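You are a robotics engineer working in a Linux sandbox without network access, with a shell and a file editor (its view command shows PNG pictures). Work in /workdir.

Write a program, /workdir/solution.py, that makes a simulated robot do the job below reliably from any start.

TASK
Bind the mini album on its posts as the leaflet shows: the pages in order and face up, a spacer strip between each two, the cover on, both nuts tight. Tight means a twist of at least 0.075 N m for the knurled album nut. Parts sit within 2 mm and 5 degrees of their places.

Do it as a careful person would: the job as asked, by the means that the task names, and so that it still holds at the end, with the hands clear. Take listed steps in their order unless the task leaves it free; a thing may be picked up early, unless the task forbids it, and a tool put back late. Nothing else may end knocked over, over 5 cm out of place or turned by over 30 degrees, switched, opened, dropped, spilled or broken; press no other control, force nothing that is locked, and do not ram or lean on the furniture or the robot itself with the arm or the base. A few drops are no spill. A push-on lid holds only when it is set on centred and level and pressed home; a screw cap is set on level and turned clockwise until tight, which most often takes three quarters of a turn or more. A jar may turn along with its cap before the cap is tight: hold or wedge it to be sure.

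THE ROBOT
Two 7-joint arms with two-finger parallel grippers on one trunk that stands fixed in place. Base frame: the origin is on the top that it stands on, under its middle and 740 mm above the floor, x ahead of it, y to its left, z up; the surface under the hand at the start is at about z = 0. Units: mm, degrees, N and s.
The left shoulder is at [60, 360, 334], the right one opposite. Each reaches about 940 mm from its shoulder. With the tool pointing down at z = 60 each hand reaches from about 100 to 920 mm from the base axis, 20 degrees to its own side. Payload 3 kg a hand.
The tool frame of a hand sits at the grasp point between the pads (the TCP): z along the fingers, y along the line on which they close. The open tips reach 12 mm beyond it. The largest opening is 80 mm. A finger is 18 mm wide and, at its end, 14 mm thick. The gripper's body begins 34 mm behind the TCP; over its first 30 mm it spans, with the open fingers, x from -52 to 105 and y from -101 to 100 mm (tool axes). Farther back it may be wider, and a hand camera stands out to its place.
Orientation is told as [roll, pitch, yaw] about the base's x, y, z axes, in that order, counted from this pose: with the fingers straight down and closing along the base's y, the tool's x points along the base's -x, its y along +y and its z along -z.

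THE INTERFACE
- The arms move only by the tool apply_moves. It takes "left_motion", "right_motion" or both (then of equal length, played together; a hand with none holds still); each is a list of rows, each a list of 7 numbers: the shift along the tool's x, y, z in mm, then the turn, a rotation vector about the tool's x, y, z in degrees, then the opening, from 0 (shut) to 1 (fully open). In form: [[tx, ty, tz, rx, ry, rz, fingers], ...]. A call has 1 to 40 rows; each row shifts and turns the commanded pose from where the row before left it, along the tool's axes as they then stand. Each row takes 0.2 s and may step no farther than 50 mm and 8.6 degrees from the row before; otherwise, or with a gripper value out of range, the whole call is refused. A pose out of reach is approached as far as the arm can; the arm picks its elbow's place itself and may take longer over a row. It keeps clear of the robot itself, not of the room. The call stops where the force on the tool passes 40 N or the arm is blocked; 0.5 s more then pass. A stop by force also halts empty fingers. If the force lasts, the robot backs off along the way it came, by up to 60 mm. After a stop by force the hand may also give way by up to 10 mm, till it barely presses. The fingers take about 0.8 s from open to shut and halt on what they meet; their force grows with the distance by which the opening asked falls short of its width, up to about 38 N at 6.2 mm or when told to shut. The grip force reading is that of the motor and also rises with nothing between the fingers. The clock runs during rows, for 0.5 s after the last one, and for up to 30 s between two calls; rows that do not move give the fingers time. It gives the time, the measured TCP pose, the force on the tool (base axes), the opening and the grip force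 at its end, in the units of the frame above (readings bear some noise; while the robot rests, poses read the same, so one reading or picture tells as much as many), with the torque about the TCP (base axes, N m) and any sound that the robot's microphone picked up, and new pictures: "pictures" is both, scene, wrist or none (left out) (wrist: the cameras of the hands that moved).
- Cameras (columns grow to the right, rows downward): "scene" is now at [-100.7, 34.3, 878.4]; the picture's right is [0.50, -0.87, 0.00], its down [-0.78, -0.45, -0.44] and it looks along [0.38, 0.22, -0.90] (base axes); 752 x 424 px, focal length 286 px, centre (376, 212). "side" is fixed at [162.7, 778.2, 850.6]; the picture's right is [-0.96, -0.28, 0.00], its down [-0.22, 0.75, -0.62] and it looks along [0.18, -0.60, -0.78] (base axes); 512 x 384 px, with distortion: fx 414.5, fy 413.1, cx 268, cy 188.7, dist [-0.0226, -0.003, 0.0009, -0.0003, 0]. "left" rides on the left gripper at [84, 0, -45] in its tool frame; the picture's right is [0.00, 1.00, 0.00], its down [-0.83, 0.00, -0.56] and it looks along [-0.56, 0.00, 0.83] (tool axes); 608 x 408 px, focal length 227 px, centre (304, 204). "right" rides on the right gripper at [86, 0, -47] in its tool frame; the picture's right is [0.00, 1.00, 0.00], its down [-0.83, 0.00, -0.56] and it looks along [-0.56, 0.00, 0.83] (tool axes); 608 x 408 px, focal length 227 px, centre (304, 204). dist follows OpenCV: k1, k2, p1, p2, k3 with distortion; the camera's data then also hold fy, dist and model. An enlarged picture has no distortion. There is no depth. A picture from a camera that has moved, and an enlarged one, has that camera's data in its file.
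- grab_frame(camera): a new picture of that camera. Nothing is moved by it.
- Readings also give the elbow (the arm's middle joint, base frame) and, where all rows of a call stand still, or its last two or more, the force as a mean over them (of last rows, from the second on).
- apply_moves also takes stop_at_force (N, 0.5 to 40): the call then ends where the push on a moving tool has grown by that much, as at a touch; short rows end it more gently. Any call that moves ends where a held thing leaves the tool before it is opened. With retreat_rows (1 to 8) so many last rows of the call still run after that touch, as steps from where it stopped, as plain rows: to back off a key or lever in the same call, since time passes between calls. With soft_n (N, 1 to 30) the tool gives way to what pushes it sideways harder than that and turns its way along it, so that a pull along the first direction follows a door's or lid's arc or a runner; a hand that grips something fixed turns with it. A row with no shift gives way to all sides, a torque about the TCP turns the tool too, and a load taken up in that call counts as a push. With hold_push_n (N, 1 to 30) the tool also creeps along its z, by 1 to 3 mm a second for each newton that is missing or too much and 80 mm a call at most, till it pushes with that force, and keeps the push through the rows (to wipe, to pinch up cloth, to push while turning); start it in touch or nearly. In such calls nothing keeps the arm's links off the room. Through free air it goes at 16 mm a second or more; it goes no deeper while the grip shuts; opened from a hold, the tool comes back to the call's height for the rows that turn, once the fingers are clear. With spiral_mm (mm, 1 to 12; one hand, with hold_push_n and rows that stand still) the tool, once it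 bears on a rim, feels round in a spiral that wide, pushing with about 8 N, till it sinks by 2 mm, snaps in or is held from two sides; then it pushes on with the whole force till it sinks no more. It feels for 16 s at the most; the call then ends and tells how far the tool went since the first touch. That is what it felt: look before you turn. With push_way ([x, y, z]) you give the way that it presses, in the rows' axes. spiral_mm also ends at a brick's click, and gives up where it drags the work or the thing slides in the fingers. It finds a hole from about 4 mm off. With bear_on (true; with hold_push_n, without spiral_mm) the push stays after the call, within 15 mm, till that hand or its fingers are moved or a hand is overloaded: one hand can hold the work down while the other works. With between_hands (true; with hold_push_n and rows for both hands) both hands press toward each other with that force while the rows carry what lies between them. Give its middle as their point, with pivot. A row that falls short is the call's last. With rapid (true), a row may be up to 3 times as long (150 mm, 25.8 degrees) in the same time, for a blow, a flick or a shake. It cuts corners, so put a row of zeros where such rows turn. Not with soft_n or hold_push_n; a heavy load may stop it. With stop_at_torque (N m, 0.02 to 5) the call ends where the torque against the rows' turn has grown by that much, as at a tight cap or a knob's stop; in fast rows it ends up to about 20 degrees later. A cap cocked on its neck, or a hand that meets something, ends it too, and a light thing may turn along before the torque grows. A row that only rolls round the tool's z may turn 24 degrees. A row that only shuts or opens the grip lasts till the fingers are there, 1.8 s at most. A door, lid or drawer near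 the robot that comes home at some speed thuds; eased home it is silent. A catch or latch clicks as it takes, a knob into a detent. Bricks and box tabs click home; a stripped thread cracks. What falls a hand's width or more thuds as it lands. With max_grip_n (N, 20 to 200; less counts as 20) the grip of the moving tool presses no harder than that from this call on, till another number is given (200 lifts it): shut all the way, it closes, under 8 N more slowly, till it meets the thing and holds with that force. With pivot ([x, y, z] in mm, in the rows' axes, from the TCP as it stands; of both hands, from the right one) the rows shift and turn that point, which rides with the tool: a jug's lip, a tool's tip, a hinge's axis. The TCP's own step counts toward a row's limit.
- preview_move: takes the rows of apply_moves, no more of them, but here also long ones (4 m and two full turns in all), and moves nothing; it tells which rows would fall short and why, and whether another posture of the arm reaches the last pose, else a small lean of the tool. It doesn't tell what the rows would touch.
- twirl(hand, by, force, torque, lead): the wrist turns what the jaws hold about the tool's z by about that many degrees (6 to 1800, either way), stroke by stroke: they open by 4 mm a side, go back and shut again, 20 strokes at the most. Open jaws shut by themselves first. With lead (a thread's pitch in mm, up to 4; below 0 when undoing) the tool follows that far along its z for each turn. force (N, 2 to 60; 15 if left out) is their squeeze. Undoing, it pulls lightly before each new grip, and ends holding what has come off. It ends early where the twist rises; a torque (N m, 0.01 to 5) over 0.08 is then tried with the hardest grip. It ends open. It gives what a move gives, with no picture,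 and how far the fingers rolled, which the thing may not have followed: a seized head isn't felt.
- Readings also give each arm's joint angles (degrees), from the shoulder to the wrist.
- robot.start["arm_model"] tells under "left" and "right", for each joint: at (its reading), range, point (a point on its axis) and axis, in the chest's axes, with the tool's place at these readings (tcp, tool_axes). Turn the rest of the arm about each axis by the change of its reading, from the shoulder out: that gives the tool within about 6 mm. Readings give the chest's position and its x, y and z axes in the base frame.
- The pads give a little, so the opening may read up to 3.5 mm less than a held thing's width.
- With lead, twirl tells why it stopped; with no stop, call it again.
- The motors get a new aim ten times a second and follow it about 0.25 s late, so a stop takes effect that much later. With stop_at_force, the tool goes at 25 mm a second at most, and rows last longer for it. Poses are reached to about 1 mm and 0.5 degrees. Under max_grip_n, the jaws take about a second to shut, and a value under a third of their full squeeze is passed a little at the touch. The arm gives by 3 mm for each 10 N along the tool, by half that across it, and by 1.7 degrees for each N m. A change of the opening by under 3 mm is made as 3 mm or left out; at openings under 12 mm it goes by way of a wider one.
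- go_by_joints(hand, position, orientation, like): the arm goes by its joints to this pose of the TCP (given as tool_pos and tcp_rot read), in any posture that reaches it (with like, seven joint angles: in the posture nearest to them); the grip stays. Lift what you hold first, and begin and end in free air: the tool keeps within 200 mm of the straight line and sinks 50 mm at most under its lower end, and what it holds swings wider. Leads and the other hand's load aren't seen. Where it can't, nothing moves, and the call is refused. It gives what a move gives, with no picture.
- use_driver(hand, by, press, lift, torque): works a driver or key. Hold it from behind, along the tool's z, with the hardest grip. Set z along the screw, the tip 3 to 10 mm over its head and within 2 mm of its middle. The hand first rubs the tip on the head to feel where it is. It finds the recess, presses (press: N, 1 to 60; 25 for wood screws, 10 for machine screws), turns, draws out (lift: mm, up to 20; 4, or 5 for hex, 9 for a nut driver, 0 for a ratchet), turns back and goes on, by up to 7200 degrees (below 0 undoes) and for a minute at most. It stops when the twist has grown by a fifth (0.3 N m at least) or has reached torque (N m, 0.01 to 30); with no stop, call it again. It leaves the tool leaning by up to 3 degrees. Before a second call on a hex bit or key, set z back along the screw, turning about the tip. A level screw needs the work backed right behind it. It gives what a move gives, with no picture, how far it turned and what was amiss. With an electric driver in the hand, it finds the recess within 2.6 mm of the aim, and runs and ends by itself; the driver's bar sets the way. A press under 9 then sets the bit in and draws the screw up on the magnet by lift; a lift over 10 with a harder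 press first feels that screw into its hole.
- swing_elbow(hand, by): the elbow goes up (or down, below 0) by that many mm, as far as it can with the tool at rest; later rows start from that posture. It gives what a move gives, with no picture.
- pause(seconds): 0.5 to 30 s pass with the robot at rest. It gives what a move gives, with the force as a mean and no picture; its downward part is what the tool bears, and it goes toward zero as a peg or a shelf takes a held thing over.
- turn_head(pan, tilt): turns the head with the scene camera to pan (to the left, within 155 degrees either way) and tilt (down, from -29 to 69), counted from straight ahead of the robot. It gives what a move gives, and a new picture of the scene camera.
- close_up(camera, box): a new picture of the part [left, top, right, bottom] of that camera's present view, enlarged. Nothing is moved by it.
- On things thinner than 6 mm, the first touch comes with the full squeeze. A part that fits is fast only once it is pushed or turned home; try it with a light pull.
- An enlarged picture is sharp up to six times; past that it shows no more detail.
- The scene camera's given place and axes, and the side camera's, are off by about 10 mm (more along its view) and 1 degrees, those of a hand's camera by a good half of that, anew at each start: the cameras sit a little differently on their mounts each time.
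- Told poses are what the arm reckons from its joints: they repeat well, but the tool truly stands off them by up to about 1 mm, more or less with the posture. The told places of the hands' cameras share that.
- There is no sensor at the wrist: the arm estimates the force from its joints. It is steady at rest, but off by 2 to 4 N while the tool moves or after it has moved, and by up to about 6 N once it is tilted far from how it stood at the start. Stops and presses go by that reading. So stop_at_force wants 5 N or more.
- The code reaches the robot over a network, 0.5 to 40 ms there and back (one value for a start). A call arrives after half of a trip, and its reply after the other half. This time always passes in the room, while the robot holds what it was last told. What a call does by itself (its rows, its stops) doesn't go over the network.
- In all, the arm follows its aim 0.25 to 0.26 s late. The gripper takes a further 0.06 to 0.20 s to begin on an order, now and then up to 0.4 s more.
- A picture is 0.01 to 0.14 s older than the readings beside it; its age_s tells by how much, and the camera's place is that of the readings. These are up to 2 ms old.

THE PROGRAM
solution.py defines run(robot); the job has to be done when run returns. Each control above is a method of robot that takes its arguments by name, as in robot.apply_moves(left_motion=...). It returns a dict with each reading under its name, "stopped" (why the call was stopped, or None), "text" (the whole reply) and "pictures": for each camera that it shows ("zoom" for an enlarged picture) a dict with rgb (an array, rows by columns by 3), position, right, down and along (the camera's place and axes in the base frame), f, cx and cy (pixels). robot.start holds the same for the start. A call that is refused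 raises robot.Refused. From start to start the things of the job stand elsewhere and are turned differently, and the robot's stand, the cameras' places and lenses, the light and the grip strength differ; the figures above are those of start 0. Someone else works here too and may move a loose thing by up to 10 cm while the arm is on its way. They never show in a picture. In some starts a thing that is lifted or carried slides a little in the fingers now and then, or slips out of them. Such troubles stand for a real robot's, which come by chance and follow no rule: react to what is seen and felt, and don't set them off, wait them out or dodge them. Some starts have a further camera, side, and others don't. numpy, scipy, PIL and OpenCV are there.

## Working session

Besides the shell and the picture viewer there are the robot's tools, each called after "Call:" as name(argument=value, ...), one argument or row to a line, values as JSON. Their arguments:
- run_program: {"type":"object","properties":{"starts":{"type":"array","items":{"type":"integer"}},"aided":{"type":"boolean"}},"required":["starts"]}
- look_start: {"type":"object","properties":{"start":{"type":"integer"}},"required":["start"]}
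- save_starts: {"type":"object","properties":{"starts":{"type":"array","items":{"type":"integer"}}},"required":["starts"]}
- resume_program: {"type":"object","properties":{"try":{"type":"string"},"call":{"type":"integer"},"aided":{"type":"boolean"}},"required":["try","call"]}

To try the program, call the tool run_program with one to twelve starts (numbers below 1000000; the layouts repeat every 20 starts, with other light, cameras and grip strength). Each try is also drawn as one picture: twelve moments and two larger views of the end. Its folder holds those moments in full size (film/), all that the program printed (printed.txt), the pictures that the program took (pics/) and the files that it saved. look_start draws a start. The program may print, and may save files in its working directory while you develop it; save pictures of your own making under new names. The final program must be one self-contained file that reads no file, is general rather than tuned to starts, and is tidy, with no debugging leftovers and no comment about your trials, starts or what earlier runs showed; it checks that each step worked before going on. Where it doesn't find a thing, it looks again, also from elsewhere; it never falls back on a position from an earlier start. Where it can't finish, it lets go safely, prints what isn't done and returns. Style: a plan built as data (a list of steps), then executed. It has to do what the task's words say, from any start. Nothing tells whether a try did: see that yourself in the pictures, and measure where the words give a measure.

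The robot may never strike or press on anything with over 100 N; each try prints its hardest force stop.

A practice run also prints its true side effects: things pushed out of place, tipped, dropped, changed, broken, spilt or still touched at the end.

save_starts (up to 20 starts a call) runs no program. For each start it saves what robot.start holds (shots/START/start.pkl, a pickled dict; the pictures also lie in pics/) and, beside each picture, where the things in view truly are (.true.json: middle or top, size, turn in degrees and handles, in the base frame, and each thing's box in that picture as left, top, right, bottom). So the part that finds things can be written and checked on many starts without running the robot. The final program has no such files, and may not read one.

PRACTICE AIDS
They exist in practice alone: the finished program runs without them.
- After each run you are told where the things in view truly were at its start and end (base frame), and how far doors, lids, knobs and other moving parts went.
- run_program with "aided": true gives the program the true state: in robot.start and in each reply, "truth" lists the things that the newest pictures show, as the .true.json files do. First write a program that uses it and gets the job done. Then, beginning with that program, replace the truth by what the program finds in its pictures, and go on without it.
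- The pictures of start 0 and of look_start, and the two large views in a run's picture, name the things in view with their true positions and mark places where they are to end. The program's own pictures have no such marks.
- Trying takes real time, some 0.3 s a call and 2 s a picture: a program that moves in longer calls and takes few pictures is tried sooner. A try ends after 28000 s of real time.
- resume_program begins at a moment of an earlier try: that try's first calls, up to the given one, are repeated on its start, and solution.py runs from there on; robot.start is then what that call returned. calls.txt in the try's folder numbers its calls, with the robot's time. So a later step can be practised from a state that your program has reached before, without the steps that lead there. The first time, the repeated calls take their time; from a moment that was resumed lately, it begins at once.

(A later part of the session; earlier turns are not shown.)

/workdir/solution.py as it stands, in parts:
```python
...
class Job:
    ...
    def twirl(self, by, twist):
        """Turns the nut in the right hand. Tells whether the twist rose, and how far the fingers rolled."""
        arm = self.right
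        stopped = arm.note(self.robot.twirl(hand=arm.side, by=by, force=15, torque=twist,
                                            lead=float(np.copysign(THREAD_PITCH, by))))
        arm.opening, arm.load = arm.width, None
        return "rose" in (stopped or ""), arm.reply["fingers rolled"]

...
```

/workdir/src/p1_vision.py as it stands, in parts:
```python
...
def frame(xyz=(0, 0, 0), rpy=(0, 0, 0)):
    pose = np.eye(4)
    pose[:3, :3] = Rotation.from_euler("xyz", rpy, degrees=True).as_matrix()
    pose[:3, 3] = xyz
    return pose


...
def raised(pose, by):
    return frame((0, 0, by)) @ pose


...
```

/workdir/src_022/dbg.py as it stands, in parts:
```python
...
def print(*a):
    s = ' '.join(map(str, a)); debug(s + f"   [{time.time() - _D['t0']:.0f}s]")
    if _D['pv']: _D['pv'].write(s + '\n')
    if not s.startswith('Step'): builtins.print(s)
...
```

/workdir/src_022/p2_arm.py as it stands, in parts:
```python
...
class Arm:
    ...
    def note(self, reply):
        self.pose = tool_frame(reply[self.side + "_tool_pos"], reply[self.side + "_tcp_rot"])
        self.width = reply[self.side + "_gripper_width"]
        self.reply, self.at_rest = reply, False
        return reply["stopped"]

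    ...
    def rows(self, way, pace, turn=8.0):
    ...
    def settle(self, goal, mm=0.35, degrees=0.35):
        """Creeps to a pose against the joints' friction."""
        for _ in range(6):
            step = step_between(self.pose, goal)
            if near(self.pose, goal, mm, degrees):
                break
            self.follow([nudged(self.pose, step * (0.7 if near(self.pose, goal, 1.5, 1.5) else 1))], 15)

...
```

Call:
run_program(
  starts=[140,141,142,143,144,145,146,147,148,149,150,151],
)

```text
start 140: the program ran to its end; ended at 1135 s after 854 calls; force stops 0; side effects: none; picture: runs/023_start140/film.png
truly, at the start (base frame, mm): blue album page middle [340.0, -20.0, 18.0], turned -90.0 degrees; spacer strip middle [335.0, 465.0, 16.0], turned 0.0 degrees; pink album page middle [255.0, 360.0, 18.0], turned -90.0 degrees; spacer strip middle [335.0, -125.0, 16.0], turned 0.0 degrees; green album page middle [425.0, 360.0, 18.0], turned -90.0 degrees; spacer strip middle [335.0, 515.0, 16.0], turned 0.0 degrees; yellow album page middle [255.0, -20.0, 18.0], turned -90.0 degrees; spacer strip middle [335.0, -175.0, 16.0], turned 0.0 degrees; purple album page middle [340.0, 360.0, 16.0], turned -90.0 degrees; rose-print album cover middle [425.0, -20.0, 16.0], turned -90.0 degrees; knurled album nut middle [380.0, 210.0, 12.0], turned -90.0 degrees; knurled album nut middle [380.0, 130.0, 12.0], turned -90.0 degrees; mini album leaflet middle [613.0, 295.0, 133.0], turned -89.0 degrees; keepsake lid middle [590.0, -450.0, 19.0], turned -90.0 degrees; grey craft board middle [350.0, 170.0, 7.0], turned -90.0 degrees; keepsake box middle [345.0, -450.0, 24.0], turned -90.0 degrees
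truly, at the end (base frame, mm): blue album page middle [280.0, 170.0, 15.0], turned -89.0 degrees; spacer strip middle [298.0, 170.0, 23.0], turned 91.0 degrees; pink album page middle [280.0, 170.0, 22.0], turned -89.0 degrees; spacer strip middle [298.0, 170.0, 30.0], turned 91.0 degrees; green album page middle [280.0, 170.0, 29.0], turned -89.0 degrees; spacer strip middle [298.0, 171.0, 16.0], turned 91.0 degrees; yellow album page middle [280.0, 170.0, 36.0], turned -89.0 degrees; spacer strip middle [298.0, 170.0, 37.0], turned 91.0 degrees; purple album page middle [280.0, 170.0, 41.0], turned -90.0 degrees; rose-print album cover middle [280.0, 170.0, 44.0], turned -90.0 degrees; knurled album nut middle [298.0, 211.0, 53.0], turned -136.0 degrees; knurled album nut middle [299.0, 131.0, 53.0], turned -134.0 degrees; keepsake box middle [345.0, -450.0, 24.0], turned -90.0 degrees; napkin middle [549.0, 785.0, 25.0], its own corners [[580.0, 877.0, 2.0], [527.0, 819.0, 10.0], [568.0, 668.0, 0.0], [619.0, 694.0, 48.0]], 18% lying open; keepsake lid middle [590.0, -450.0, 19.0], turned -90.0 degrees
Step 1: draw the hands back
Step 2: find the board and the parts
Step 3: read the leaflet
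The leaflet's order: blue, pink, green, yellow, purple
Step 4: calibrate the right camera
Step 5: calibrate the left camera
Step 6: find the posts
Step 7: put on page 1
Step 8: put on spacer 1
Step 9: put on page 2
Step 10: put on spacer 2
Step 11: put on page 3
Step 12: put on spacer 3
Step 13: put on page 4
Step 14: put on spacer 4
Step 15: put on page 5
Step 16: put on the cover
Step 17: screw the first nut tight
Step 18: screw the second nut tight
Step 19: make sure the first nut is still tight
Step 20: clear the hands
The album is bound.

start 141: the program ran to its end; ended at 1242 s after 920 calls; force stops 0; side effects: none; picture: runs/023_start141/film.png
truly, at the start (base frame, mm): blue album page middle [340.0, -20.0, 18.0], turned -90.0 degrees; spacer strip middle [335.0, 465.0, 16.0], turned 0.0 degrees; pink album page middle [255.0, 360.0, 18.0], turned -90.0 degrees; spacer strip middle [335.0, -125.0, 16.0], turned 0.0 degrees; green album page middle [425.0, 360.0, 18.0], turned -90.0 degrees; spacer strip middle [335.0, 515.0, 16.0], turned 0.0 degrees; yellow album page middle [255.0, -20.0, 18.0], turned -90.0 degrees; spacer strip middle [335.0, -175.0, 16.0], turned 0.0 degrees; purple album page middle [340.0, 360.0, 16.0], turned -90.0 degrees; rose-print album cover middle [425.0, -20.0, 16.0], turned -90.0 degrees; knurled album nut middle [380.0, 210.0, 12.0], turned -90.0 degrees; knurled album nut middle [365.0, 141.0, 12.0], turned 16.0 degrees; mini album leaflet middle [608.0, 152.0, 133.0], turned -90.0 degrees; keepsake lid middle [590.0, -450.0, 19.0], turned -90.0 degrees; grey craft board middle [350.0, 170.0, 7.0], turned -90.0 degrees
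truly, at the end (base frame, mm): blue album page middle [279.0, 170.0, 15.0], turned -89.0 degrees; spacer strip middle [298.0, 169.0, 16.0], turned 91.0 degrees; pink album page middle [279.0, 170.0, 22.0], turned -89.0 degrees; spacer strip middle [298.0, 170.0, 23.0], turned 91.0 degrees; green album page middle [279.0, 170.0, 29.0], turned -89.0 degrees; spacer strip middle [298.0, 170.0, 30.0], turned 91.0 degrees; yellow album page middle [279.0, 170.0, 36.0], turned -89.0 degrees; spacer strip middle [298.0, 170.0, 37.0], turned 91.0 degrees; purple album page middle [279.0, 170.0, 41.0], turned -89.0 degrees; rose-print album cover middle [279.0, 170.0, 44.0], turned -89.0 degrees; knurled album nut middle [298.0, 210.0, 53.0], turned -134.0 degrees; knurled album nut middle [298.0, 130.0, 53.0], turned -28.0 degrees; keepsake box middle [345.0, -450.0, 24.0], turned -90.0 degrees; napkin middle [549.0, 785.0, 25.0], its own corners [[580.0, 877.0, 2.0], [527.0, 819.0, 10.0], [568.0, 668.0, 0.0], [619.0, 694.0, 48.0]], 18% lying open; keepsake lid middle [590.0, -450.0, 19.0], turned -90.0 degrees
Step 1: draw the hands back
Step 2: find the board and the parts
Step 3: read the leaflet
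The leaflet's order: blue, pink, green, yellow, purple
Step 4: calibrate the right camera
Step 5: calibrate the left camera
Step 6: find the posts
Step 7: put on page 1
Step 8: put on spacer 1
Step 9: put on page 2
Step 10: put on spacer 2
Step 11: put on page 3
Step 12: put on spacer 3
Step 13: put on page 4
Step 14: put on spacer 4
Step 15: put on page 5
Step 16: put on the cover
Step 17: screw the first nut tight
Step 18: screw the second nut tight
Step 19: make sure the first nut is still tight
Step 20: clear the hands
The album is bound.

start 142: the program ran to its end; ended at 1125 s after 794 calls; force stops 0; side effects: none; picture: runs/023_start142/film.png
truly, at the start (base frame, mm): blue album page middle [340.0, -20.0, 18.0], turned -90.0 degrees; spacer strip middle [335.0, 465.0, 16.0], turned 0.0 degrees; pink album page middle [255.0, 360.0, 18.0], turned -90.0 degrees; spacer strip middle [335.0, -125.0, 16.0], turned 0.0 degrees; green album page middle [425.0, 360.0, 18.0], turned -90.0 degrees; spacer strip middle [335.0, 515.0, 16.0], turned 0.0 degrees; yellow album page middle [255.0, -20.0, 18.0], turned -90.0 degrees; spacer strip middle [335.0, -175.0, 16.0], turned 0.0 degrees; purple album page middle [340.0, 360.0, 16.0], turned -90.0 degrees; rose-print album cover middle [425.0, -20.0, 16.0], turned -90.0 degrees; knurled album nut middle [396.0, 220.0, 12.0], turned 76.0 degrees; knurled album nut middle [380.0, 130.0, 12.0], turned -90.0 degrees; mini album leaflet middle [619.0, 200.0, 133.0], turned -91.0 degrees; keepsake lid middle [590.0, -450.0, 19.0], turned -90.0 degrees; grey craft board middle [350.0, 170.0, 7.0], turned -90.0 degrees; keepsake box middle [345.0, -450.0, 24.0], turned -90.0 degrees
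truly, at the end (base frame, mm): blue album page middle [280.0, 170.0, 15.0], turned -89.0 degrees; spacer strip middle [298.0, 171.0, 16.0], turned 91.0 degrees; pink album page middle [280.0, 171.0, 22.0], turned -89.0 degrees; spacer strip middle [298.0, 171.0, 30.0], turned 91.0 degrees; green album page middle [280.0, 171.0, 29.0], turned -89.0 degrees; spacer strip middle [298.0, 171.0, 23.0], turned 91.0 degrees; yellow album page middle [280.0, 171.0, 36.0], turned -89.0 degrees; spacer strip middle [298.0, 171.0, 37.0], turned 91.0 degrees; purple album page middle [280.0, 170.0, 41.0], turned -89.0 degrees; rose-print album cover middle [280.0, 170.0, 44.0], turned -89.0 degrees; knurled album nut middle [298.0, 210.0, 53.0], turned 32.0 degrees; knurled album nut middle [298.0, 130.0, 53.0], turned -135.0 degrees; keepsake box middle [345.0, -450.0, 24.0], turned -90.0 degrees; napkin middle [549.0, 785.0, 25.0], its own corners [[580.0, 877.0, 2.0], [527.0, 819.0, 10.0], [568.0, 668.0, 0.0], [619.0, 694.0, 48.0]], 18% lying open; keepsake lid middle [590.0, -450.0, 19.0], turned -90.0 degrees
Step 1: draw the hands back
Step 2: find the board and the parts
Step 3: read the leaflet
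The leaflet's order: blue, pink, green, yellow, purple
Step 4: calibrate the right camera
Step 5: calibrate the left camera
Step 6: find the posts
Step 7: put on page 1
Step 8: put on spacer 1
Step 9: put on page 2
Step 10: put on spacer 2
Step 11: put on page 3
Step 12: put on spacer 3
Step 13: put on page 4
Step 14: put on spacer 4
Step 15: put on page 5
Step 16: put on the cover
Step 17: screw the first nut tight
Step 18: screw the second nut tight
Step 19: make sure the first nut is still tight
Step 20: clear the hands
The album is bound.

start 143: the program ran to its end; ended at 1113 s after 853 calls; force stops 0; side effects: none; picture: runs/023_start143/film.png
truly, at the start (base frame, mm): blue album page middle [340.0, -20.0, 18.0], turned -90.0 degrees; spacer strip middle [335.0, 465.0, 16.0], turned 0.0 degrees; pink album page middle [255.0, 360.0, 18.0], turned -90.0 degrees; spacer strip middle [335.0, -125.0, 16.0], turned 0.0 degrees; green album page middle [425.0, 360.0, 18.0], turned -90.0 degrees; spacer strip middle [335.0, 515.0, 16.0], turned 0.0 degrees; yellow album page middle [255.0, -20.0, 18.0], turned -90.0 degrees; spacer strip middle [335.0, -175.0, 16.0], turned 0.0 degrees; purple album page middle [340.0, 360.0, 16.0], turned -90.0 degrees; rose-print album cover middle [425.0, -20.0, 16.0], turned -90.0 degrees; knurled album nut middle [369.0, 220.0, 12.0], turned -79.0 degrees; knurled album nut middle [380.0, 130.0, 12.0], turned -90.0 degrees; mini album leaflet middle [609.0, 228.0, 133.0], turned -90.0 degrees; grey craft board middle [350.0, 170.0, 7.0], turned -90.0 degrees; album back with posts middle [280.0, 170.0, 30.0], turned -90.0 degrees; keepsake lid middle [590.0, -450.0, 19.0], turned -90.0 degrees
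truly, at the end (base frame, mm): blue album page middle [280.0, 171.0, 15.0], turned -90.0 degrees; spacer strip middle [298.0, 171.0, 23.0], turned 91.0 degrees; pink album page middle [280.0, 171.0, 22.0], turned -90.0 degrees; spacer strip middle [298.0, 171.0, 37.0], turned 91.0 degrees; green album page middle [279.0, 170.0, 29.0], turned -89.0 degrees; spacer strip middle [298.0, 171.0, 16.0], turned 91.0 degrees; yellow album page middle [279.0, 170.0, 36.0], turned -89.0 degrees; spacer strip middle [298.0, 171.0, 30.0], turned 91.0 degrees; purple album page middle [280.0, 170.0, 41.0], turned -90.0 degrees; rose-print album cover middle [280.0, 170.0, 44.0], turned -89.0 degrees; knurled album nut middle [298.0, 210.0, 53.0], turned -127.0 degrees; knurled album nut middle [298.0, 130.0, 53.0], turned -135.0 degrees; keepsake box middle [345.0, -450.0, 24.0], turned -90.0 degrees; napkin middle [549.0, 785.0, 25.0], its own corners [[579.0, 877.0, 2.0], [527.0, 819.0, 10.0], [568.0, 668.0, 0.0], [619.0, 694.0, 48.0]], 18% lying open; keepsake lid middle [590.0, -450.0, 19.0], turned -90.0 degrees
Step 1: draw the hands back
Step 2: find the board and the parts
Step 3: read the leaflet
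The leaflet's order: blue, pink, green, yellow, purple
Step 4: calibrate the right camera
Step 5: calibrate the left camera
Step 6: find the posts
Step 7: put on page 1
Step 8: put on spacer 1
Step 9: put on page 2
Step 10: put on spacer 2
Step 11: put on page 3
Step 12: put on spacer 3
Step 13: put on page 4
Step 14: put on spacer 4
Step 15: put on page 5
Step 16: put on the cover
Step 17: screw the first nut tight
Step 18: screw the second nut tight
Step 19: make sure the first nut is still tight
Step 20: clear the hands
The album is bound.

start 144: the program ran to its end; ended at 1148 s after 782 calls; force stops 0; side effects: none; picture: runs/023_start144/film.png
truly, at the start (base frame, mm): blue album page middle [340.0, -20.0, 18.0], turned -90.0 degrees; spacer strip middle [335.0, 465.0, 16.0], turned 0.0 degrees; pink album page middle [255.0, 360.0, 18.0], turned -90.0 degrees; spacer strip middle [335.0, -125.0, 16.0], turned 0.0 degrees; green album page middle [425.0, 360.0, 18.0], turned -90.0 degrees; spacer strip middle [335.0, 515.0, 16.0], turned 0.0 degrees; yellow album page middle [255.0, -20.0, 18.0], turned -90.0 degrees; spacer strip middle [335.0, -175.0, 16.0], turned 0.0 degrees; purple album page middle [340.0, 360.0, 16.0], turned -90.0 degrees; rose-print album cover middle [425.0, -20.0, 16.0], turned -90.0 degrees; knurled album nut middle [380.0, 210.0, 12.0], turned -90.0 degrees; knurled album nut middle [380.0, 130.0, 12.0], turned -90.0 degrees; mini album leaflet middle [609.0, 150.0, 133.0], turned -90.0 degrees; grey craft board middle [350.0, 170.0, 7.0], turned -90.0 degrees; album back with posts middle [280.0, 170.0, 30.0], turned -90.0 degrees; keepsake lid middle [590.0, -450.0, 19.0], turned -90.0 degrees
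truly, at the end (base frame, mm): blue album page middle [280.0, 170.0, 15.0], turned -90.0 degrees; spacer strip middle [298.0, 170.0, 16.0], turned 90.0 degrees; pink album page middle [280.0, 170.0, 22.0], turned -90.0 degrees; spacer strip middle [298.0, 169.0, 37.0], turned 90.0 degrees; green album page middle [280.0, 170.0, 29.0], turned -90.0 degrees; spacer strip middle [298.0, 170.0, 30.0], turned 90.0 degrees; yellow album page middle [280.0, 170.0, 36.0], turned -90.0 degrees; spacer strip middle [298.0, 170.0, 23.0], turned 90.0 degrees; purple album page middle [280.0, 170.0, 41.0], turned -90.0 degrees; rose-print album cover middle [280.0, 169.0, 44.0], turned -90.0 degrees; knurled album nut middle [299.0, 210.0, 53.0], turned -136.0 degrees; knurled album nut middle [298.0, 130.0, 53.0], turned -135.0 degrees; keepsake box middle [345.0, -450.0, 24.0], turned -90.0 degrees; napkin middle [549.0, 785.0, 25.0], its own corners [[580.0, 877.0, 2.0], [527.0, 819.0, 10.0], [568.0, 668.0, 0.0], [619.0, 694.0, 48.0]], 18% lying open; keepsake lid middle [590.0, -450.0, 19.0], turned -90.0 degrees
Step 1: draw the hands back
Step 2: find the board and the parts
Step 3: read the leaflet
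The leaflet's order: blue, pink, green, yellow, purple
Step 4: calibrate the right camera
Step 5: calibrate the left camera
Step 6: find the posts
Step 7: put on page 1
Step 8: put on spacer 1
Step 9: put on page 2
Step 10: put on spacer 2
Step 11: put on page 3
Step 12: put on spacer 3
Step 13: put on page 4
Step 14: put on spacer 4
Step 15: put on page 5
Step 16: put on the cover
Step 17: screw the first nut tight
Step 18: screw the second nut tight
Step 19: make sure the first nut is still tight
Step 20: clear the hands
The album is bound.

start 145: the program ran to its end; ended at 1142 s after 858 calls; force stops 0; side effects: none; picture: runs/023_start145/film.png
truly, at the start (base frame, mm): blue album page middle [340.0, -20.0, 18.0], turned -90.0 degrees; spacer strip middle [335.0, 465.0, 16.0], turned 0.0 degrees; pink album page middle [255.0, 360.0, 18.0], turned -90.0 degrees; spacer strip middle [335.0, -125.0, 16.0], turned 0.0 degrees; green album page middle [425.0, 360.0, 18.0], turned -90.0 degrees; spacer strip middle [335.0, 515.0, 16.0], turned 0.0 degrees; yellow album page middle [255.0, -20.0, 18.0], turned -90.0 degrees; spacer strip middle [335.0, -175.0, 16.0], turned 0.0 degrees; purple album page middle [340.0, 360.0, 16.0], turned -90.0 degrees; rose-print album cover middle [425.0, -20.0, 16.0], turned -90.0 degrees; knurled album nut middle [380.0, 210.0, 12.0], turned -90.0 degrees; knurled album nut middle [377.0, 111.0, 12.0], turned 14.0 degrees; mini album leaflet middle [618.0, 133.0, 133.0], turned -91.0 degrees; grey craft board middle [350.0, 170.0, 7.0], turned -90.0 degrees; album back with posts middle [280.0, 170.0, 30.0], turned -90.0 degrees; keepsake lid middle [590.0, -450.0, 19.0], turned -90.0 degrees
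truly, at the end (base frame, mm): blue album page middle [280.0, 170.0, 15.0], turned -89.0 degrees; spacer strip middle [298.0, 170.0, 23.0], turned 91.0 degrees; pink album page middle [280.0, 170.0, 22.0], turned -89.0 degrees; spacer strip middle [298.0, 170.0, 30.0], turned 91.0 degrees; green album page middle [280.0, 170.0, 29.0], turned -89.0 degrees; spacer strip middle [298.0, 170.0, 16.0], turned 91.0 degrees; yellow album page middle [280.0, 170.0, 36.0], turned -89.0 degrees; spacer strip middle [298.0, 170.0, 37.0], turned 91.0 degrees; purple album page middle [280.0, 170.0, 41.0], turned -89.0 degrees; rose-print album cover middle [280.0, 170.0, 44.0], turned -89.0 degrees; knurled album nut middle [298.0, 210.0, 53.0], turned -135.0 degrees; knurled album nut middle [298.0, 130.0, 53.0], turned -31.0 degrees; keepsake box middle [345.0, -450.0, 24.0], turned -90.0 degrees; napkin middle [549.0, 785.0, 25.0], its own corners [[580.0, 877.0, 2.0], [527.0, 819.0, 10.0], [568.0, 668.0, 0.0], [619.0, 694.0, 48.0]], 18% lying open; keepsake lid middle [590.0, -450.0, 19.0], turned -90.0 degrees
Step 1: draw the hands back
Step 2: find the board and the parts
Step 3: read the leaflet
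The leaflet's order: blue, pink, green, yellow, purple
Step 4: calibrate the right camera
Step 5: calibrate the left camera
Step 6: find the posts
Step 7: put on page 1
Step 8: put on spacer 1
Step 9: put on page 2
Step 10: put on spacer 2
Step 11: put on page 3
Step 12: put on spacer 3
Step 13: put on page 4
Step 14: put on spacer 4
Step 15: put on page 5
Step 16: put on the cover
Step 17: screw the first nut tight
Step 18: screw the second nut tight
Step 19: make sure the first nut is still tight
Step 20: clear the hands
The album is bound.

start 146: the program ran to its end; ended at 1412 s after 982 calls; force stops 0; side effects: none; picture: runs/023_start146/film.png
truly, at the start (base frame, mm): blue album page middle [290.0, 80.0, 18.0], turned -90.0 degrees; spacer strip middle [285.0, 565.0, 16.0], turned 0.0 degrees; pink album page middle [205.0, 460.0, 18.0], turned -90.0 degrees; spacer strip middle [285.0, -25.0, 16.0], turned 0.0 degrees; green album page middle [375.0, 460.0, 18.0], turned -90.0 degrees; spacer strip middle [285.0, 615.0, 16.0], turned 0.0 degrees; yellow album page middle [205.0, 80.0, 18.0], turned -90.0 degrees; spacer strip middle [285.0, -75.0, 16.0], turned 0.0 degrees; purple album page middle [290.0, 460.0, 16.0], turned -90.0 degrees; rose-print album cover middle [375.0, 80.0, 16.0], turned -90.0 degrees; knurled album nut middle [330.0, 310.0, 12.0], turned -90.0 degrees; knurled album nut middle [330.0, 230.0, 12.0], turned -90.0 degrees; mini album leaflet middle [564.0, 252.0, 133.0], turned -92.0 degrees; grey craft board middle [300.0, 270.0, 7.0], turned -90.0 degrees; album back with posts middle [230.0, 270.0, 30.0], turned -90.0 degrees
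truly, at the end (base frame, mm): blue album page middle [229.0, 269.0, 15.0], turned -90.0 degrees; spacer strip middle [248.0, 269.0, 30.0], turned 90.0 degrees; pink album page middle [229.0, 270.0, 22.0], turned -90.0 degrees; spacer strip middle [248.0, 270.0, 23.0], turned 90.0 degrees; green album page middle [230.0, 269.0, 29.0], turned -90.0 degrees; spacer strip middle [248.0, 269.0, 37.0], turned 90.0 degrees; yellow album page middle [230.0, 270.0, 36.0], turned -90.0 degrees; spacer strip middle [248.0, 269.0, 16.0], turned 90.0 degrees; purple album page middle [230.0, 270.0, 41.0], turned -90.0 degrees; rose-print album cover middle [230.0, 270.0, 44.0], turned -90.0 degrees; knurled album nut middle [248.0, 229.0, 53.0], turned -135.0 degrees; knurled album nut middle [248.0, 309.0, 55.0], turned -36.0 degrees; keepsake box middle [295.0, -350.0, 24.0], turned -90.0 degrees; napkin middle [499.0, 885.0, 25.0], its own corners [[529.0, 977.0, 2.0], [477.0, 919.0, 10.0], [518.0, 768.0, 0.0], [569.0, 794.0, 48.0]], 18% lying open
Step 1: draw the hands back
Step 2: find the board and the parts
Step 3: read the leaflet
The leaflet's order: blue, pink, green, yellow, purple
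Step 4: calibrate the right camera
Step 5: calibrate the left camera
Step 6: find the posts
Step 7: put on page 1
Step 8: put on spacer 1
Step 9: put on page 2
Step 10: put on spacer 2
  Trying again: the spacer slipped out of the fingers
  Trying again: the spacer has shifted too far in the fingers
Step 11: put on page 3
Step 12: put on spacer 3
Step 13: put on page 4
Step 14: put on spacer 4
Step 15: put on page 5
  Trying again: the way to it was blocked
Step 16: put on the cover
Step 17: screw the first nut tight
Step 18: screw the second nut tight
Stopped: the nut does not come tight
Not done: screw the second nut tight; make sure the first nut is still tight; clear the hands

start 147: the program ran to its end; ended at 1153 s after 789 calls; force stops 0; side effects: none; picture: runs/023_start147/film.png
truly, at the start (base frame, mm): blue album page middle [340.0, -20.0, 18.0], turned -90.0 degrees; spacer strip middle [335.0, 465.0, 16.0], turned 0.0 degrees; pink album page middle [255.0, 360.0, 18.0], turned -90.0 degrees; spacer strip middle [335.0, -125.0, 16.0], turned 0.0 degrees; green album page middle [425.0, 360.0, 18.0], turned -90.0 degrees; spacer strip middle [335.0, 515.0, 16.0], turned 0.0 degrees; yellow album page middle [255.0, -20.0, 18.0], turned -90.0 degrees; spacer strip middle [335.0, -175.0, 16.0], turned 0.0 degrees; purple album page middle [340.0, 360.0, 16.0], turned -90.0 degrees; rose-print album cover middle [425.0, -20.0, 16.0], turned -90.0 degrees; knurled album nut middle [380.0, 210.0, 12.0], turned -90.0 degrees; knurled album nut middle [379.0, 140.0, 12.0], turned -105.0 degrees; mini album leaflet middle [613.0, 169.0, 133.0], turned -90.0 degrees; keepsake lid middle [590.0, -450.0, 19.0], turned -90.0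 degrees; grey craft board middle [350.0, 170.0, 7.0], turned -90.0 degrees
truly, at the end (base frame, mm): blue album page middle [280.0, 170.0, 15.0], turned -89.0 degrees; spacer strip middle [298.0, 170.0, 30.0], turned 91.0 degrees; pink album page middle [280.0, 169.0, 22.0], turned -89.0 degrees; spacer strip middle [298.0, 170.0, 23.0], turned 91.0 degrees; green album page middle [279.0, 170.0, 29.0], turned -89.0 degrees; spacer strip middle [298.0, 170.0, 16.0], turned 91.0 degrees; yellow album page middle [279.0, 170.0, 36.0], turned -89.0 degrees; spacer strip middle [298.0, 170.0, 37.0], turned 91.0 degrees; purple album page middle [280.0, 170.0, 41.0], turned -90.0 degrees; rose-print album cover middle [280.0, 170.0, 44.0], turned -90.0 degrees; knurled album nut middle [298.0, 210.0, 53.0], turned -135.0 degrees; knurled album nut middle [298.0, 130.0, 53.0], turned -150.0 degrees; keepsake box middle [345.0, -450.0, 24.0], turned -90.0 degrees; napkin middle [549.0, 785.0, 25.0], its own corners [[580.0, 877.0, 2.0], [527.0, 819.0, 10.0], [568.0, 668.0, 0.0], [619.0, 694.0, 48.0]], 18% lying open; keepsake lid middle [590.0, -450.0, 19.0], turned -90.0 degrees
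Step 1: draw the hands back
Step 2: find the board and the parts
Step 3: read the leaflet
The leaflet's order: blue, pink, green, yellow, purple
Step 4: calibrate the right camera
Step 5: calibrate the left camera
Step 6: find the posts
Step 7: put on page 1
Step 8: put on spacer 1
Step 9: put on page 2
Step 10: put on spacer 2
Step 11: put on page 3
Step 12: put on spacer 3
Step 13: put on page 4
Step 14: put on spacer 4
Step 15: put on page 5
Step 16: put on the cover
Step 17: screw the first nut tight
Step 18: screw the second nut tight
Step 19: make sure the first nut is still tight
Step 20: clear the hands
The album is bound.

start 148: the program ran to its end; ended at 1321 s after 943 calls; force stops 0; side effects: none; picture: runs/023_start148/film.png
truly, at the start (base frame, mm): blue album page middle [340.0, 80.0, 18.0], turned -90.0 degrees; spacer strip middle [335.0, 565.0, 16.0], turned 0.0 degrees; pink album page middle [255.0, 460.0, 18.0], turned -90.0 degrees; spacer strip middle [335.0, -25.0, 16.0], turned 0.0 degrees; green album page middle [425.0, 460.0, 18.0], turned -90.0 degrees; spacer strip middle [335.0, 615.0, 16.0], turned 0.0 degrees; yellow album page middle [255.0, 80.0, 18.0], turned -90.0 degrees; spacer strip middle [335.0, -75.0, 16.0], turned 0.0 degrees; purple album page middle [340.0, 460.0, 16.0], turned -90.0 degrees; rose-print album cover middle [425.0, 80.0, 16.0], turned -90.0 degrees; knurled album nut middle [367.0, 316.0, 12.0], turned -117.0 degrees; knurled album nut middle [380.0, 230.0, 12.0], turned -90.0 degrees; mini album leaflet middle [612.0, 253.0, 133.0], turned -90.0 degrees; grey craft board middle [350.0, 270.0, 7.0], turned -90.0 degrees; album back with posts middle [280.0, 270.0,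 30.0], turned -90.0 degrees; keepsake lid middle [590.0, -350.0, 19.0], turned -90.0 degrees
truly, at the end (base frame, mm): blue album page middle [280.0, 270.0, 15.0], turned -90.0 degrees; spacer strip middle [299.0, 270.0, 30.0], turned 90.0 degrees; pink album page middle [280.0, 270.0, 22.0], turned -90.0 degrees; spacer strip middle [299.0, 270.0, 16.0], turned 90.0 degrees; green album page middle [280.0, 270.0, 29.0], turned -90.0 degrees; spacer strip middle [299.0, 270.0, 37.0], turned 90.0 degrees; yellow album page middle [280.0, 270.0, 36.0], turned -90.0 degrees; spacer strip middle [299.0, 270.0, 23.0], turned 90.0 degrees; purple album page middle [280.0, 270.0, 41.0], turned -90.0 degrees; rose-print album cover middle [280.0, 270.0, 44.0], turned -90.0 degrees; knurled album nut middle [299.0, 310.0, 53.0], turned -121.0 degrees; knurled album nut middle [298.0, 230.0, 53.0], turned -90.0 degrees; keepsake box middle [345.0, -350.0, 24.0], turned -90.0 degrees; napkin middle [549.0, 885.0, 25.0], its own corners [[580.0, 977.0, 2.0], [527.0, 919.0, 10.0], [568.0, 768.0, 0.0], [619.0, 794.0, 48.0]], 18% lying open
Step 1: draw the hands back
Step 2: find the board and the parts
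Step 3: read the leaflet
The leaflet's order: blue, pink, green, yellow, purple
Step 4: calibrate the right camera
Step 5: calibrate the left camera
Step 6: find the posts
Step 7: put on page 1
Step 8: put on spacer 1
Step 9: put on page 2
Step 10: put on spacer 2
Step 11: put on page 3
Step 12: put on spacer 3
Step 13: put on page 4
Step 14: put on spacer 4
Step 15: put on page 5
Step 16: put on the cover
Step 17: screw the first nut tight
  Trying again: the nut has shifted in the fingers
Step 18: screw the second nut tight
  Trying again: the nut has shifted in the fingers
Step 19: make sure the first nut is still tight
Step 20: clear the hands
The album is bound.

start 149: the program ran to its end; ended at 1197 s after 793 calls; force stops 0; side effects: none; picture: runs/023_start149/film.png
truly, at the start (base frame, mm): blue album page middle [340.0, -20.0, 18.0], turned -90.0 degrees; spacer strip middle [335.0, 465.0, 16.0], turned 0.0 degrees; pink album page middle [255.0, 360.0, 18.0], turned -90.0 degrees; spacer strip middle [335.0, -125.0, 16.0], turned 0.0 degrees; green album page middle [425.0, 360.0, 18.0], turned -90.0 degrees; spacer strip middle [335.0, 515.0, 16.0], turned 0.0 degrees; yellow album page middle [255.0, -20.0, 18.0], turned -90.0 degrees; spacer strip middle [335.0, -175.0, 16.0], turned 0.0 degrees; purple album page middle [340.0, 360.0, 16.0], turned -90.0 degrees; rose-print album cover middle [425.0, -20.0, 16.0], turned -90.0 degrees; knurled album nut middle [380.0, 210.0, 12.0], turned -90.0 degrees; knurled album nut middle [373.0, 140.0, 12.0], turned -72.0 degrees; mini album leaflet middle [620.0, 170.0, 133.0], turned -90.0 degrees; grey craft board middle [350.0, 170.0, 7.0], turned -90.0 degrees; album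 back with posts middle [280.0, 170.0, 30.0], turned -90.0 degrees; keepsake lid middle [590.0, -450.0, 19.0], turned -90.0 degrees
truly, at the end (base frame, mm): blue album page middle [280.0, 170.0, 15.0], turned -89.0 degrees; spacer strip middle [299.0, 170.0, 30.0], turned 91.0 degrees; pink album page middle [280.0, 170.0, 22.0], turned -89.0 degrees; spacer strip middle [299.0, 170.0, 37.0], turned 91.0 degrees; green album page middle [280.0, 170.0, 29.0], turned -89.0 degrees; spacer strip middle [299.0, 171.0, 23.0], turned 91.0 degrees; yellow album page middle [280.0, 170.0, 36.0], turned -89.0 degrees; spacer strip middle [299.0, 170.0, 16.0], turned 91.0 degrees; purple album page middle [280.0, 170.0, 41.0], turned -89.0 degrees; rose-print album cover middle [280.0, 170.0, 44.0], turned -90.0 degrees; knurled album nut middle [298.0, 210.0, 53.0], turned 147.0 degrees; knurled album nut middle [298.0, 130.0, 53.0], turned -117.0 degrees; keepsake box middle [345.0, -450.0, 24.0], turned -90.0 degrees; napkin middle [549.0, 785.0, 25.0], its own corners [[579.0, 877.0, 2.0], [527.0, 819.0, 10.0], [568.0, 668.0, 0.0], [619.0, 694.0, 48.0]], 18% lying open; keepsake lid middle [590.0, -450.0, 19.0], turned -90.0 degrees
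Step 1: draw the hands back
Step 2: find the board and the parts
Step 3: read the leaflet
The leaflet's order: blue, pink, green, yellow, purple
Step 4: calibrate the right camera
Step 5: calibrate the left camera
Step 6: find the posts
Step 7: put on page 1
Step 8: put on spacer 1
Step 9: put on page 2
Step 10: put on spacer 2
Step 11: put on page 3
Step 12: put on spacer 3
Step 13: put on page 4
Step 14: put on spacer 4
Step 15: put on page 5
Step 16: put on the cover
Step 17: screw the first nut tight
Step 18: screw the second nut tight
Step 19: make sure the first nut is still tight
Step 20: clear the hands
The album is bound.

start 150: the program ran to its end; ended at 1176 s after 825 calls; force stops 0; side effects: none; picture: runs/023_start150/film.png
truly, at the start (base frame, mm): blue album page middle [340.0, -20.0, 18.0], turned -90.0 degrees; spacer strip middle [335.0, 465.0, 16.0], turned 0.0 degrees; pink album page middle [255.0, 360.0, 18.0], turned -90.0 degrees; spacer strip middle [335.0, -125.0, 16.0], turned 0.0 degrees; green album page middle [425.0, 360.0, 18.0], turned -90.0 degrees; spacer strip middle [335.0, 515.0, 16.0], turned 0.0 degrees; yellow album page middle [255.0, -20.0, 18.0], turned -90.0 degrees; spacer strip middle [335.0, -175.0, 16.0], turned 0.0 degrees; purple album page middle [340.0, 360.0, 16.0], turned -90.0 degrees; rose-print album cover middle [425.0, -20.0, 16.0], turned -90.0 degrees; knurled album nut middle [398.0, 204.0, 12.0], turned 132.0 degrees; knurled album nut middle [380.0, 130.0, 12.0], turned -90.0 degrees; mini album leaflet middle [620.0, 170.0, 133.0], turned -90.0 degrees; keepsake lid middle [590.0, -450.0, 19.0], turned -90.0 degrees; grey craft board middle [350.0, 170.0, 7.0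], turned -90.0 degrees; keepsake box middle [345.0, -450.0, 24.0], turned -90.0 degrees
truly, at the end (base frame, mm): blue album page middle [279.0, 170.0, 15.0], turned -89.0 degrees; spacer strip middle [297.0, 171.0, 30.0], turned 91.0 degrees; pink album page middle [279.0, 170.0, 22.0], turned -89.0 degrees; spacer strip middle [297.0, 171.0, 16.0], turned 91.0 degrees; green album page middle [279.0, 170.0, 29.0], turned -89.0 degrees; spacer strip middle [297.0, 171.0, 23.0], turned 91.0 degrees; yellow album page middle [279.0, 170.0, 36.0], turned -89.0 degrees; spacer strip middle [297.0, 170.0, 37.0], turned 91.0 degrees; purple album page middle [279.0, 170.0, 41.0], turned -89.0 degrees; rose-print album cover middle [279.0, 170.0, 44.0], turned -89.0 degrees; knurled album nut middle [297.0, 210.0, 53.0], turned 87.0 degrees; knurled album nut middle [298.0, 130.0, 53.0], turned -134.0 degrees; keepsake box middle [345.0, -450.0, 24.0], turned -90.0 degrees; napkin middle [549.0, 785.0, 25.0], its own corners [[579.0, 877.0, 2.0], [527.0, 819.0, 10.0], [568.0, 668.0, 0.0], [619.0, 694.0, 48.0]], 18% lying open; keepsake lid middle [590.0, -450.0, 19.0], turned -90.0 degrees
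Step 1: draw the hands back
Step 2: find the board and the parts
Step 3: read the leaflet
The leaflet's order: blue, pink, green, yellow, purple
Step 4: calibrate the right camera
Step 5: calibrate the left camera
Step 6: find the posts
Step 7: put on page 1
Step 8: put on spacer 1
  Trying again: the spacer slipped out of the fingers
Step 9: put on page 2
Step 10: put on spacer 2
Step 11: put on page 3
Step 12: put on spacer 3
Step 13: put on page 4
Step 14: put on spacer 4
Step 15: put on page 5
Step 16: put on the cover
Step 17: screw the first nut tight
Step 18: screw the second nut tight
Step 19: make sure the first nut is still tight
Step 20: clear the hands
The album is bound.

start 151: the program ran to its end; ended at 1192 s after 837 calls; force stops 0; side effects: none; picture: runs/023_start151/film.png
truly, at the start (base frame, mm): blue album page middle [340.0, -20.0, 18.0], turned -90.0 degrees; spacer strip middle [335.0, 465.0, 16.0], turned 0.0 degrees; pink album page middle [255.0, 360.0, 18.0], turned -90.0 degrees; spacer strip middle [335.0, -125.0, 16.0], turned 0.0 degrees; green album page middle [425.0, 360.0, 18.0], turned -90.0 degrees; spacer strip middle [335.0, 515.0, 16.0], turned 0.0 degrees; yellow album page middle [255.0, -20.0, 18.0], turned -90.0 degrees; spacer strip middle [335.0, -175.0, 16.0], turned 0.0 degrees; purple album page middle [340.0, 360.0, 16.0], turned -90.0 degrees; rose-print album cover middle [425.0, -20.0, 16.0], turned -90.0 degrees; knurled album nut middle [364.0, 217.0, 12.0], turned -89.0 degrees; knurled album nut middle [380.0, 130.0, 12.0], turned -90.0 degrees; mini album leaflet middle [616.0, 136.0, 133.0], turned -91.0 degrees; grey craft board middle [350.0, 170.0, 7.0], turned -90.0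 degrees; keepsake lid middle [590.0, -450.0, 19.0], turned -90.0 degrees; album back with posts middle [280.0, 170.0, 30.0], turned -90.0 degrees
truly, at the end (base frame, mm): blue album page middle [279.0, 170.0, 15.0], turned -89.0 degrees; spacer strip middle [298.0, 170.0, 37.0], turned 91.0 degrees; pink album page middle [279.0, 170.0, 22.0], turned -89.0 degrees; spacer strip middle [298.0, 170.0, 16.0], turned 91.0 degrees; green album page middle [280.0, 170.0, 29.0], turned -89.0 degrees; spacer strip middle [298.0, 171.0, 30.0], turned 91.0 degrees; yellow album page middle [280.0, 170.0, 36.0], turned -89.0 degrees; spacer strip middle [298.0, 170.0, 23.0], turned 91.0 degrees; purple album page middle [280.0, 170.0, 41.0], turned -89.0 degrees; rose-print album cover middle [280.0, 170.0, 44.0], turned -89.0 degrees; knurled album nut middle [298.0, 210.0, 53.0], turned 178.0 degrees; knurled album nut middle [298.0, 130.0, 53.0], turned -134.0 degrees; keepsake box middle [345.0, -450.0, 24.0], turned -90.0 degrees; napkin middle [549.0, 785.0, 25.0], its own corners [[579.0, 877.0, 2.0], [527.0, 819.0, 10.0], [568.0, 668.0, 0.0], [619.0, 694.0, 48.0]], 18% lying open; keepsake lid middle [590.0, -450.0, 19.0], turned -90.0 degrees
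Step 1: draw the hands back
Step 2: find the board and the parts
Step 3: read the leaflet
The leaflet's order: blue, pink, green, yellow, purple
Step 4: calibrate the right camera
Step 5: calibrate the left camera
Step 6: find the posts
Step 7: put on page 1
Step 8: put on spacer 1
Step 9: put on page 2
Step 10: put on spacer 2
Step 11: put on page 3
Step 12: put on spacer 3
Step 13: put on page 4
  Trying again: the yellow slipped out of the fingers
  Trying again: the yellow slipped out of the fingers
Step 14: put on spacer 4
Step 15: put on page 5
Step 16: put on the cover
Step 17: screw the first nut tight
Step 18: screw the second nut tight
Step 19: make sure the first nut is still tight
Step 20: clear the hands
The album is bound.
```

```bash
cd /workdir; ls runs/023_start146 | head; head -3 runs/023_start146/calls.txt | cut -c1-300; grep -n "twirl" runs/023_start146/calls.txt | cut -c1-330; for s in 140 141 142 143 144 145 147 148 149 150 151; do echo -n "$s: "; grep -c twirl runs/023_start$s/calls.txt; done
```

```text
calls.txt
film
film.png
pics
printed.txt
solution.py
1 1.2 s apply_moves
2 2.8 s apply_moves
3 4.3 s go_by_joints
857:857 933.3 s twirl
862:862 985.2 s twirl
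871:871 1039.8 s twirl
878:878 1079.8 s twirl
885:885 1096.5 s twirl
935:935 1182.6 s twirl
941:941 1248.2 s twirl
947:947 1311.4 s twirl
951:951 1377.0 s twirl
960:960 1385.1 s twirl
963:963 1388.1 s twirl
966:966 1391.2 s twirl
969:969 1394.2 s twirl
972:972 1397.3 s twirl
975:975 1400.3 s twirl
140: 11
141: 11
142: 11
143: 11
144: 11
145: 11
147: 11
148: 11
149: 11
150: 11
151: 11
```

View /workdir/runs/023_start146/film.png

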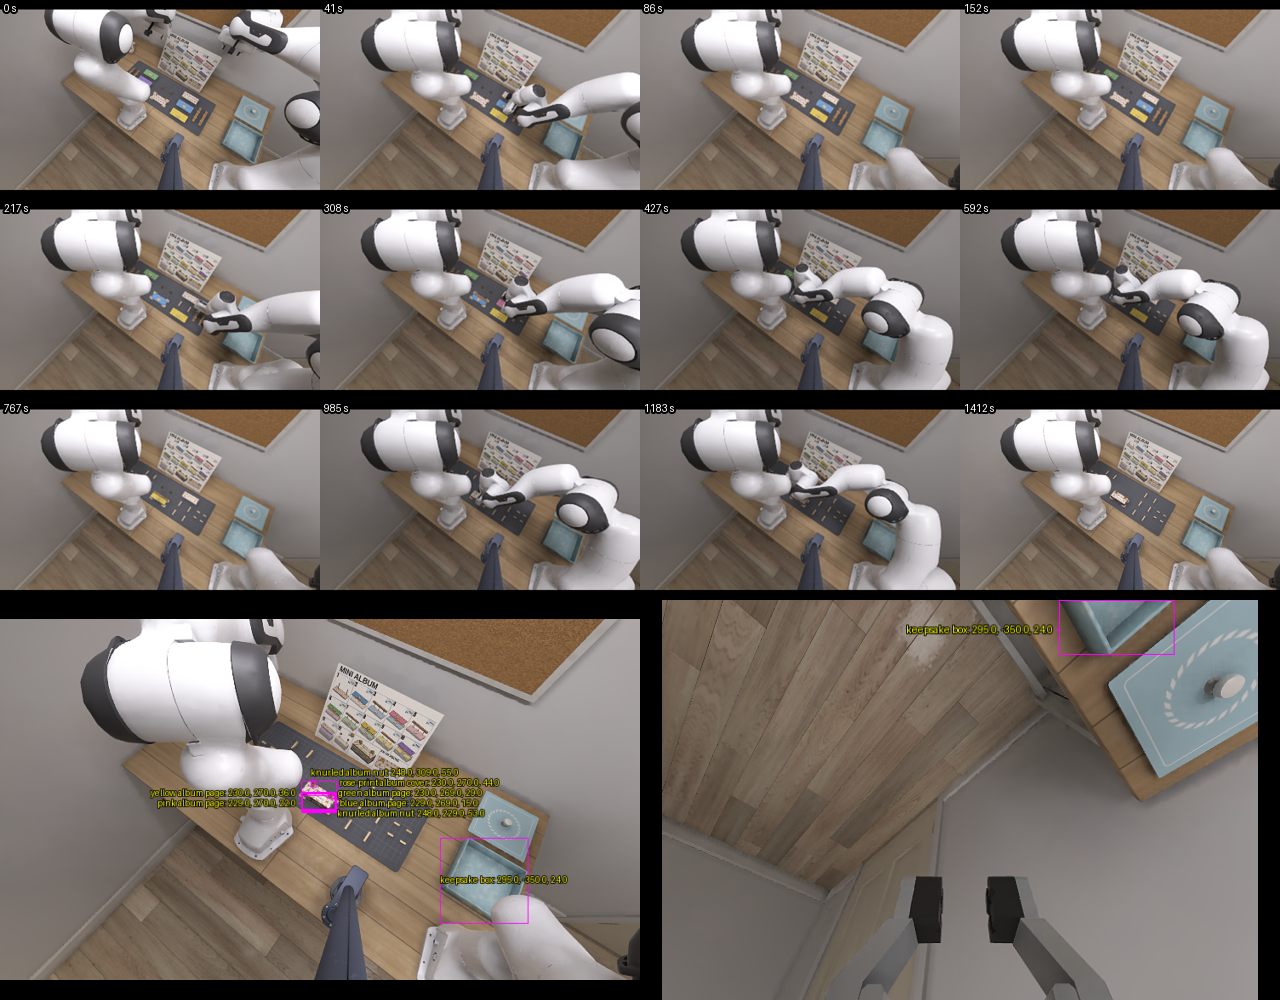

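```bash
cd /workdir && sed -n 886,982p runs/023_start146/calls.txt | awk '{printf "%s:%s:%s ", $1,$2,$4}'; echo; cat src/p1_vision.py src/p2_arm.py | grep -v '#D$' > solution.py; cat >> solution.py <<'E'

def run(robot):
    robot.start['pictures'] = {'right': robot.grab_frame(camera='right')['pictures']['right']}
    arm = Arm(robot, 'right'); arm.opening = arm.width
    def state(tag):
        r = arm.reply
        print(tag, r['right_tool_pos'], r['right_tcp_rot'], r['right_joint angles'], r['right_elbow'], r['right_gripper_width'], repr(r['text'].split('head pan')[-1]))
    def scan():
        for by in (-90, -60, -40, -20, -10, 10, 20, 40, 60, 90):
            way = [arm.pose @ frame(rpy=(0, 0, -by))]
            print('   yaw', by, robot.preview_move(right_motion=arm.rows(way, 2000, 180))['text'][:200])
    state('start'); scan(); home = arm.pose
    for by in (720, 360, 360):
        arm.note(robot.twirl(hand='right', by=by, force=15, torque=0.15, lead=0.8)); arm.opening = arm.width
        state('twirl'); scan()
        arm.settle(raised(home, -1), 0.5, 0.5); state('settled')
E
```

```text
886:1097.5:pause 887:1097.6:close_up 888:1098.5:apply_moves 889:1098.6:preview_move 890:1098.7:preview_move 891:1098.7:preview_move 892:1098.8:preview_move 893:1101.5:apply_moves 894:1102.5:pause 895:1102.5:close_up 896:1102.7:preview_move 897:1103.8:apply_moves 898:1104.8:pause 899:1104.8:close_up 900:1105.5:apply_moves 901:1106.2:apply_moves 902:1106.9:apply_moves 903:1107.6:apply_moves 904:1108.3:apply_moves 905:1109.2:apply_moves 906:1110.7:apply_moves 907:1111.8:apply_moves 908:1112.9:apply_moves 909:1113.0:preview_move 910:1113.0:preview_move 911:1113.0:preview_move 912:1113.0:preview_move 913:1113.1:preview_move 914:1113.1:preview_move 915:1113.1:preview_move 916:1113.1:preview_move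 917:1113.1:preview_move 918:1113.2:preview_move 919:1113.2:preview_move 920:1117.4:apply_moves 921:1118.4:pause 922:1118.4:close_up 923:1121.1:apply_moves 924:1121.8:apply_moves 925:1122.8:pause 926:1122.8:close_up 927:1124.5:apply_moves 928:1125.2:apply_moves 929:1125.9:apply_moves 930:1126.6:apply_moves 931:1127.3:apply_moves 932:1128.0:apply_moves 933:1128.7:apply_moves 934:1129.9:apply_moves 935:1182.6:twirl 936:1183.6:pause 937:1183.6:close_up 938:1184.4:apply_moves 939:1185.1:apply_moves 940:1185.8:apply_moves 941:1248.2:twirl 942:1249.2:pause 943:1249.2:close_up 944:1249.9:apply_moves 945:1250.7:apply_moves 946:1251.3:apply_moves 947:1311.4:twirl 948:1312.4:pause 949:1312.4:close_up 950:1313.8:apply_moves 951:1377.0:twirl 952:1378.0:pause 953:1378.0:close_up 954:1378.9:apply_moves 955:1379.6:apply_moves 956:1380.3:apply_moves 957:1381.0:apply_moves 958:1381.7:apply_moves 959:1382.4:apply_moves 960:1385.1:twirl 961:1386.1:pause 962:1386.1:close_up 963:1388.1:twirl 964:1389.1:pause 965:1389.1:close_up 966:1391.2:twirl 967:1392.2:pause 968:1392.2:close_up 969:1394.2:twirl 970:1395.2:pause 971:1395.2:close_up 972:1397.3:twirl 973:1398.3:pause 974:1398.3:close_up 975:1400.3:twirl 976:1401.3:pause 977:1401.4:close_up 978:1403.3:apply_moves 979:1403.4:preview_move 980:1407.5:apply_moves 981:1408.6:swing_elbow 982:1411.7:go_by_joints 
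```

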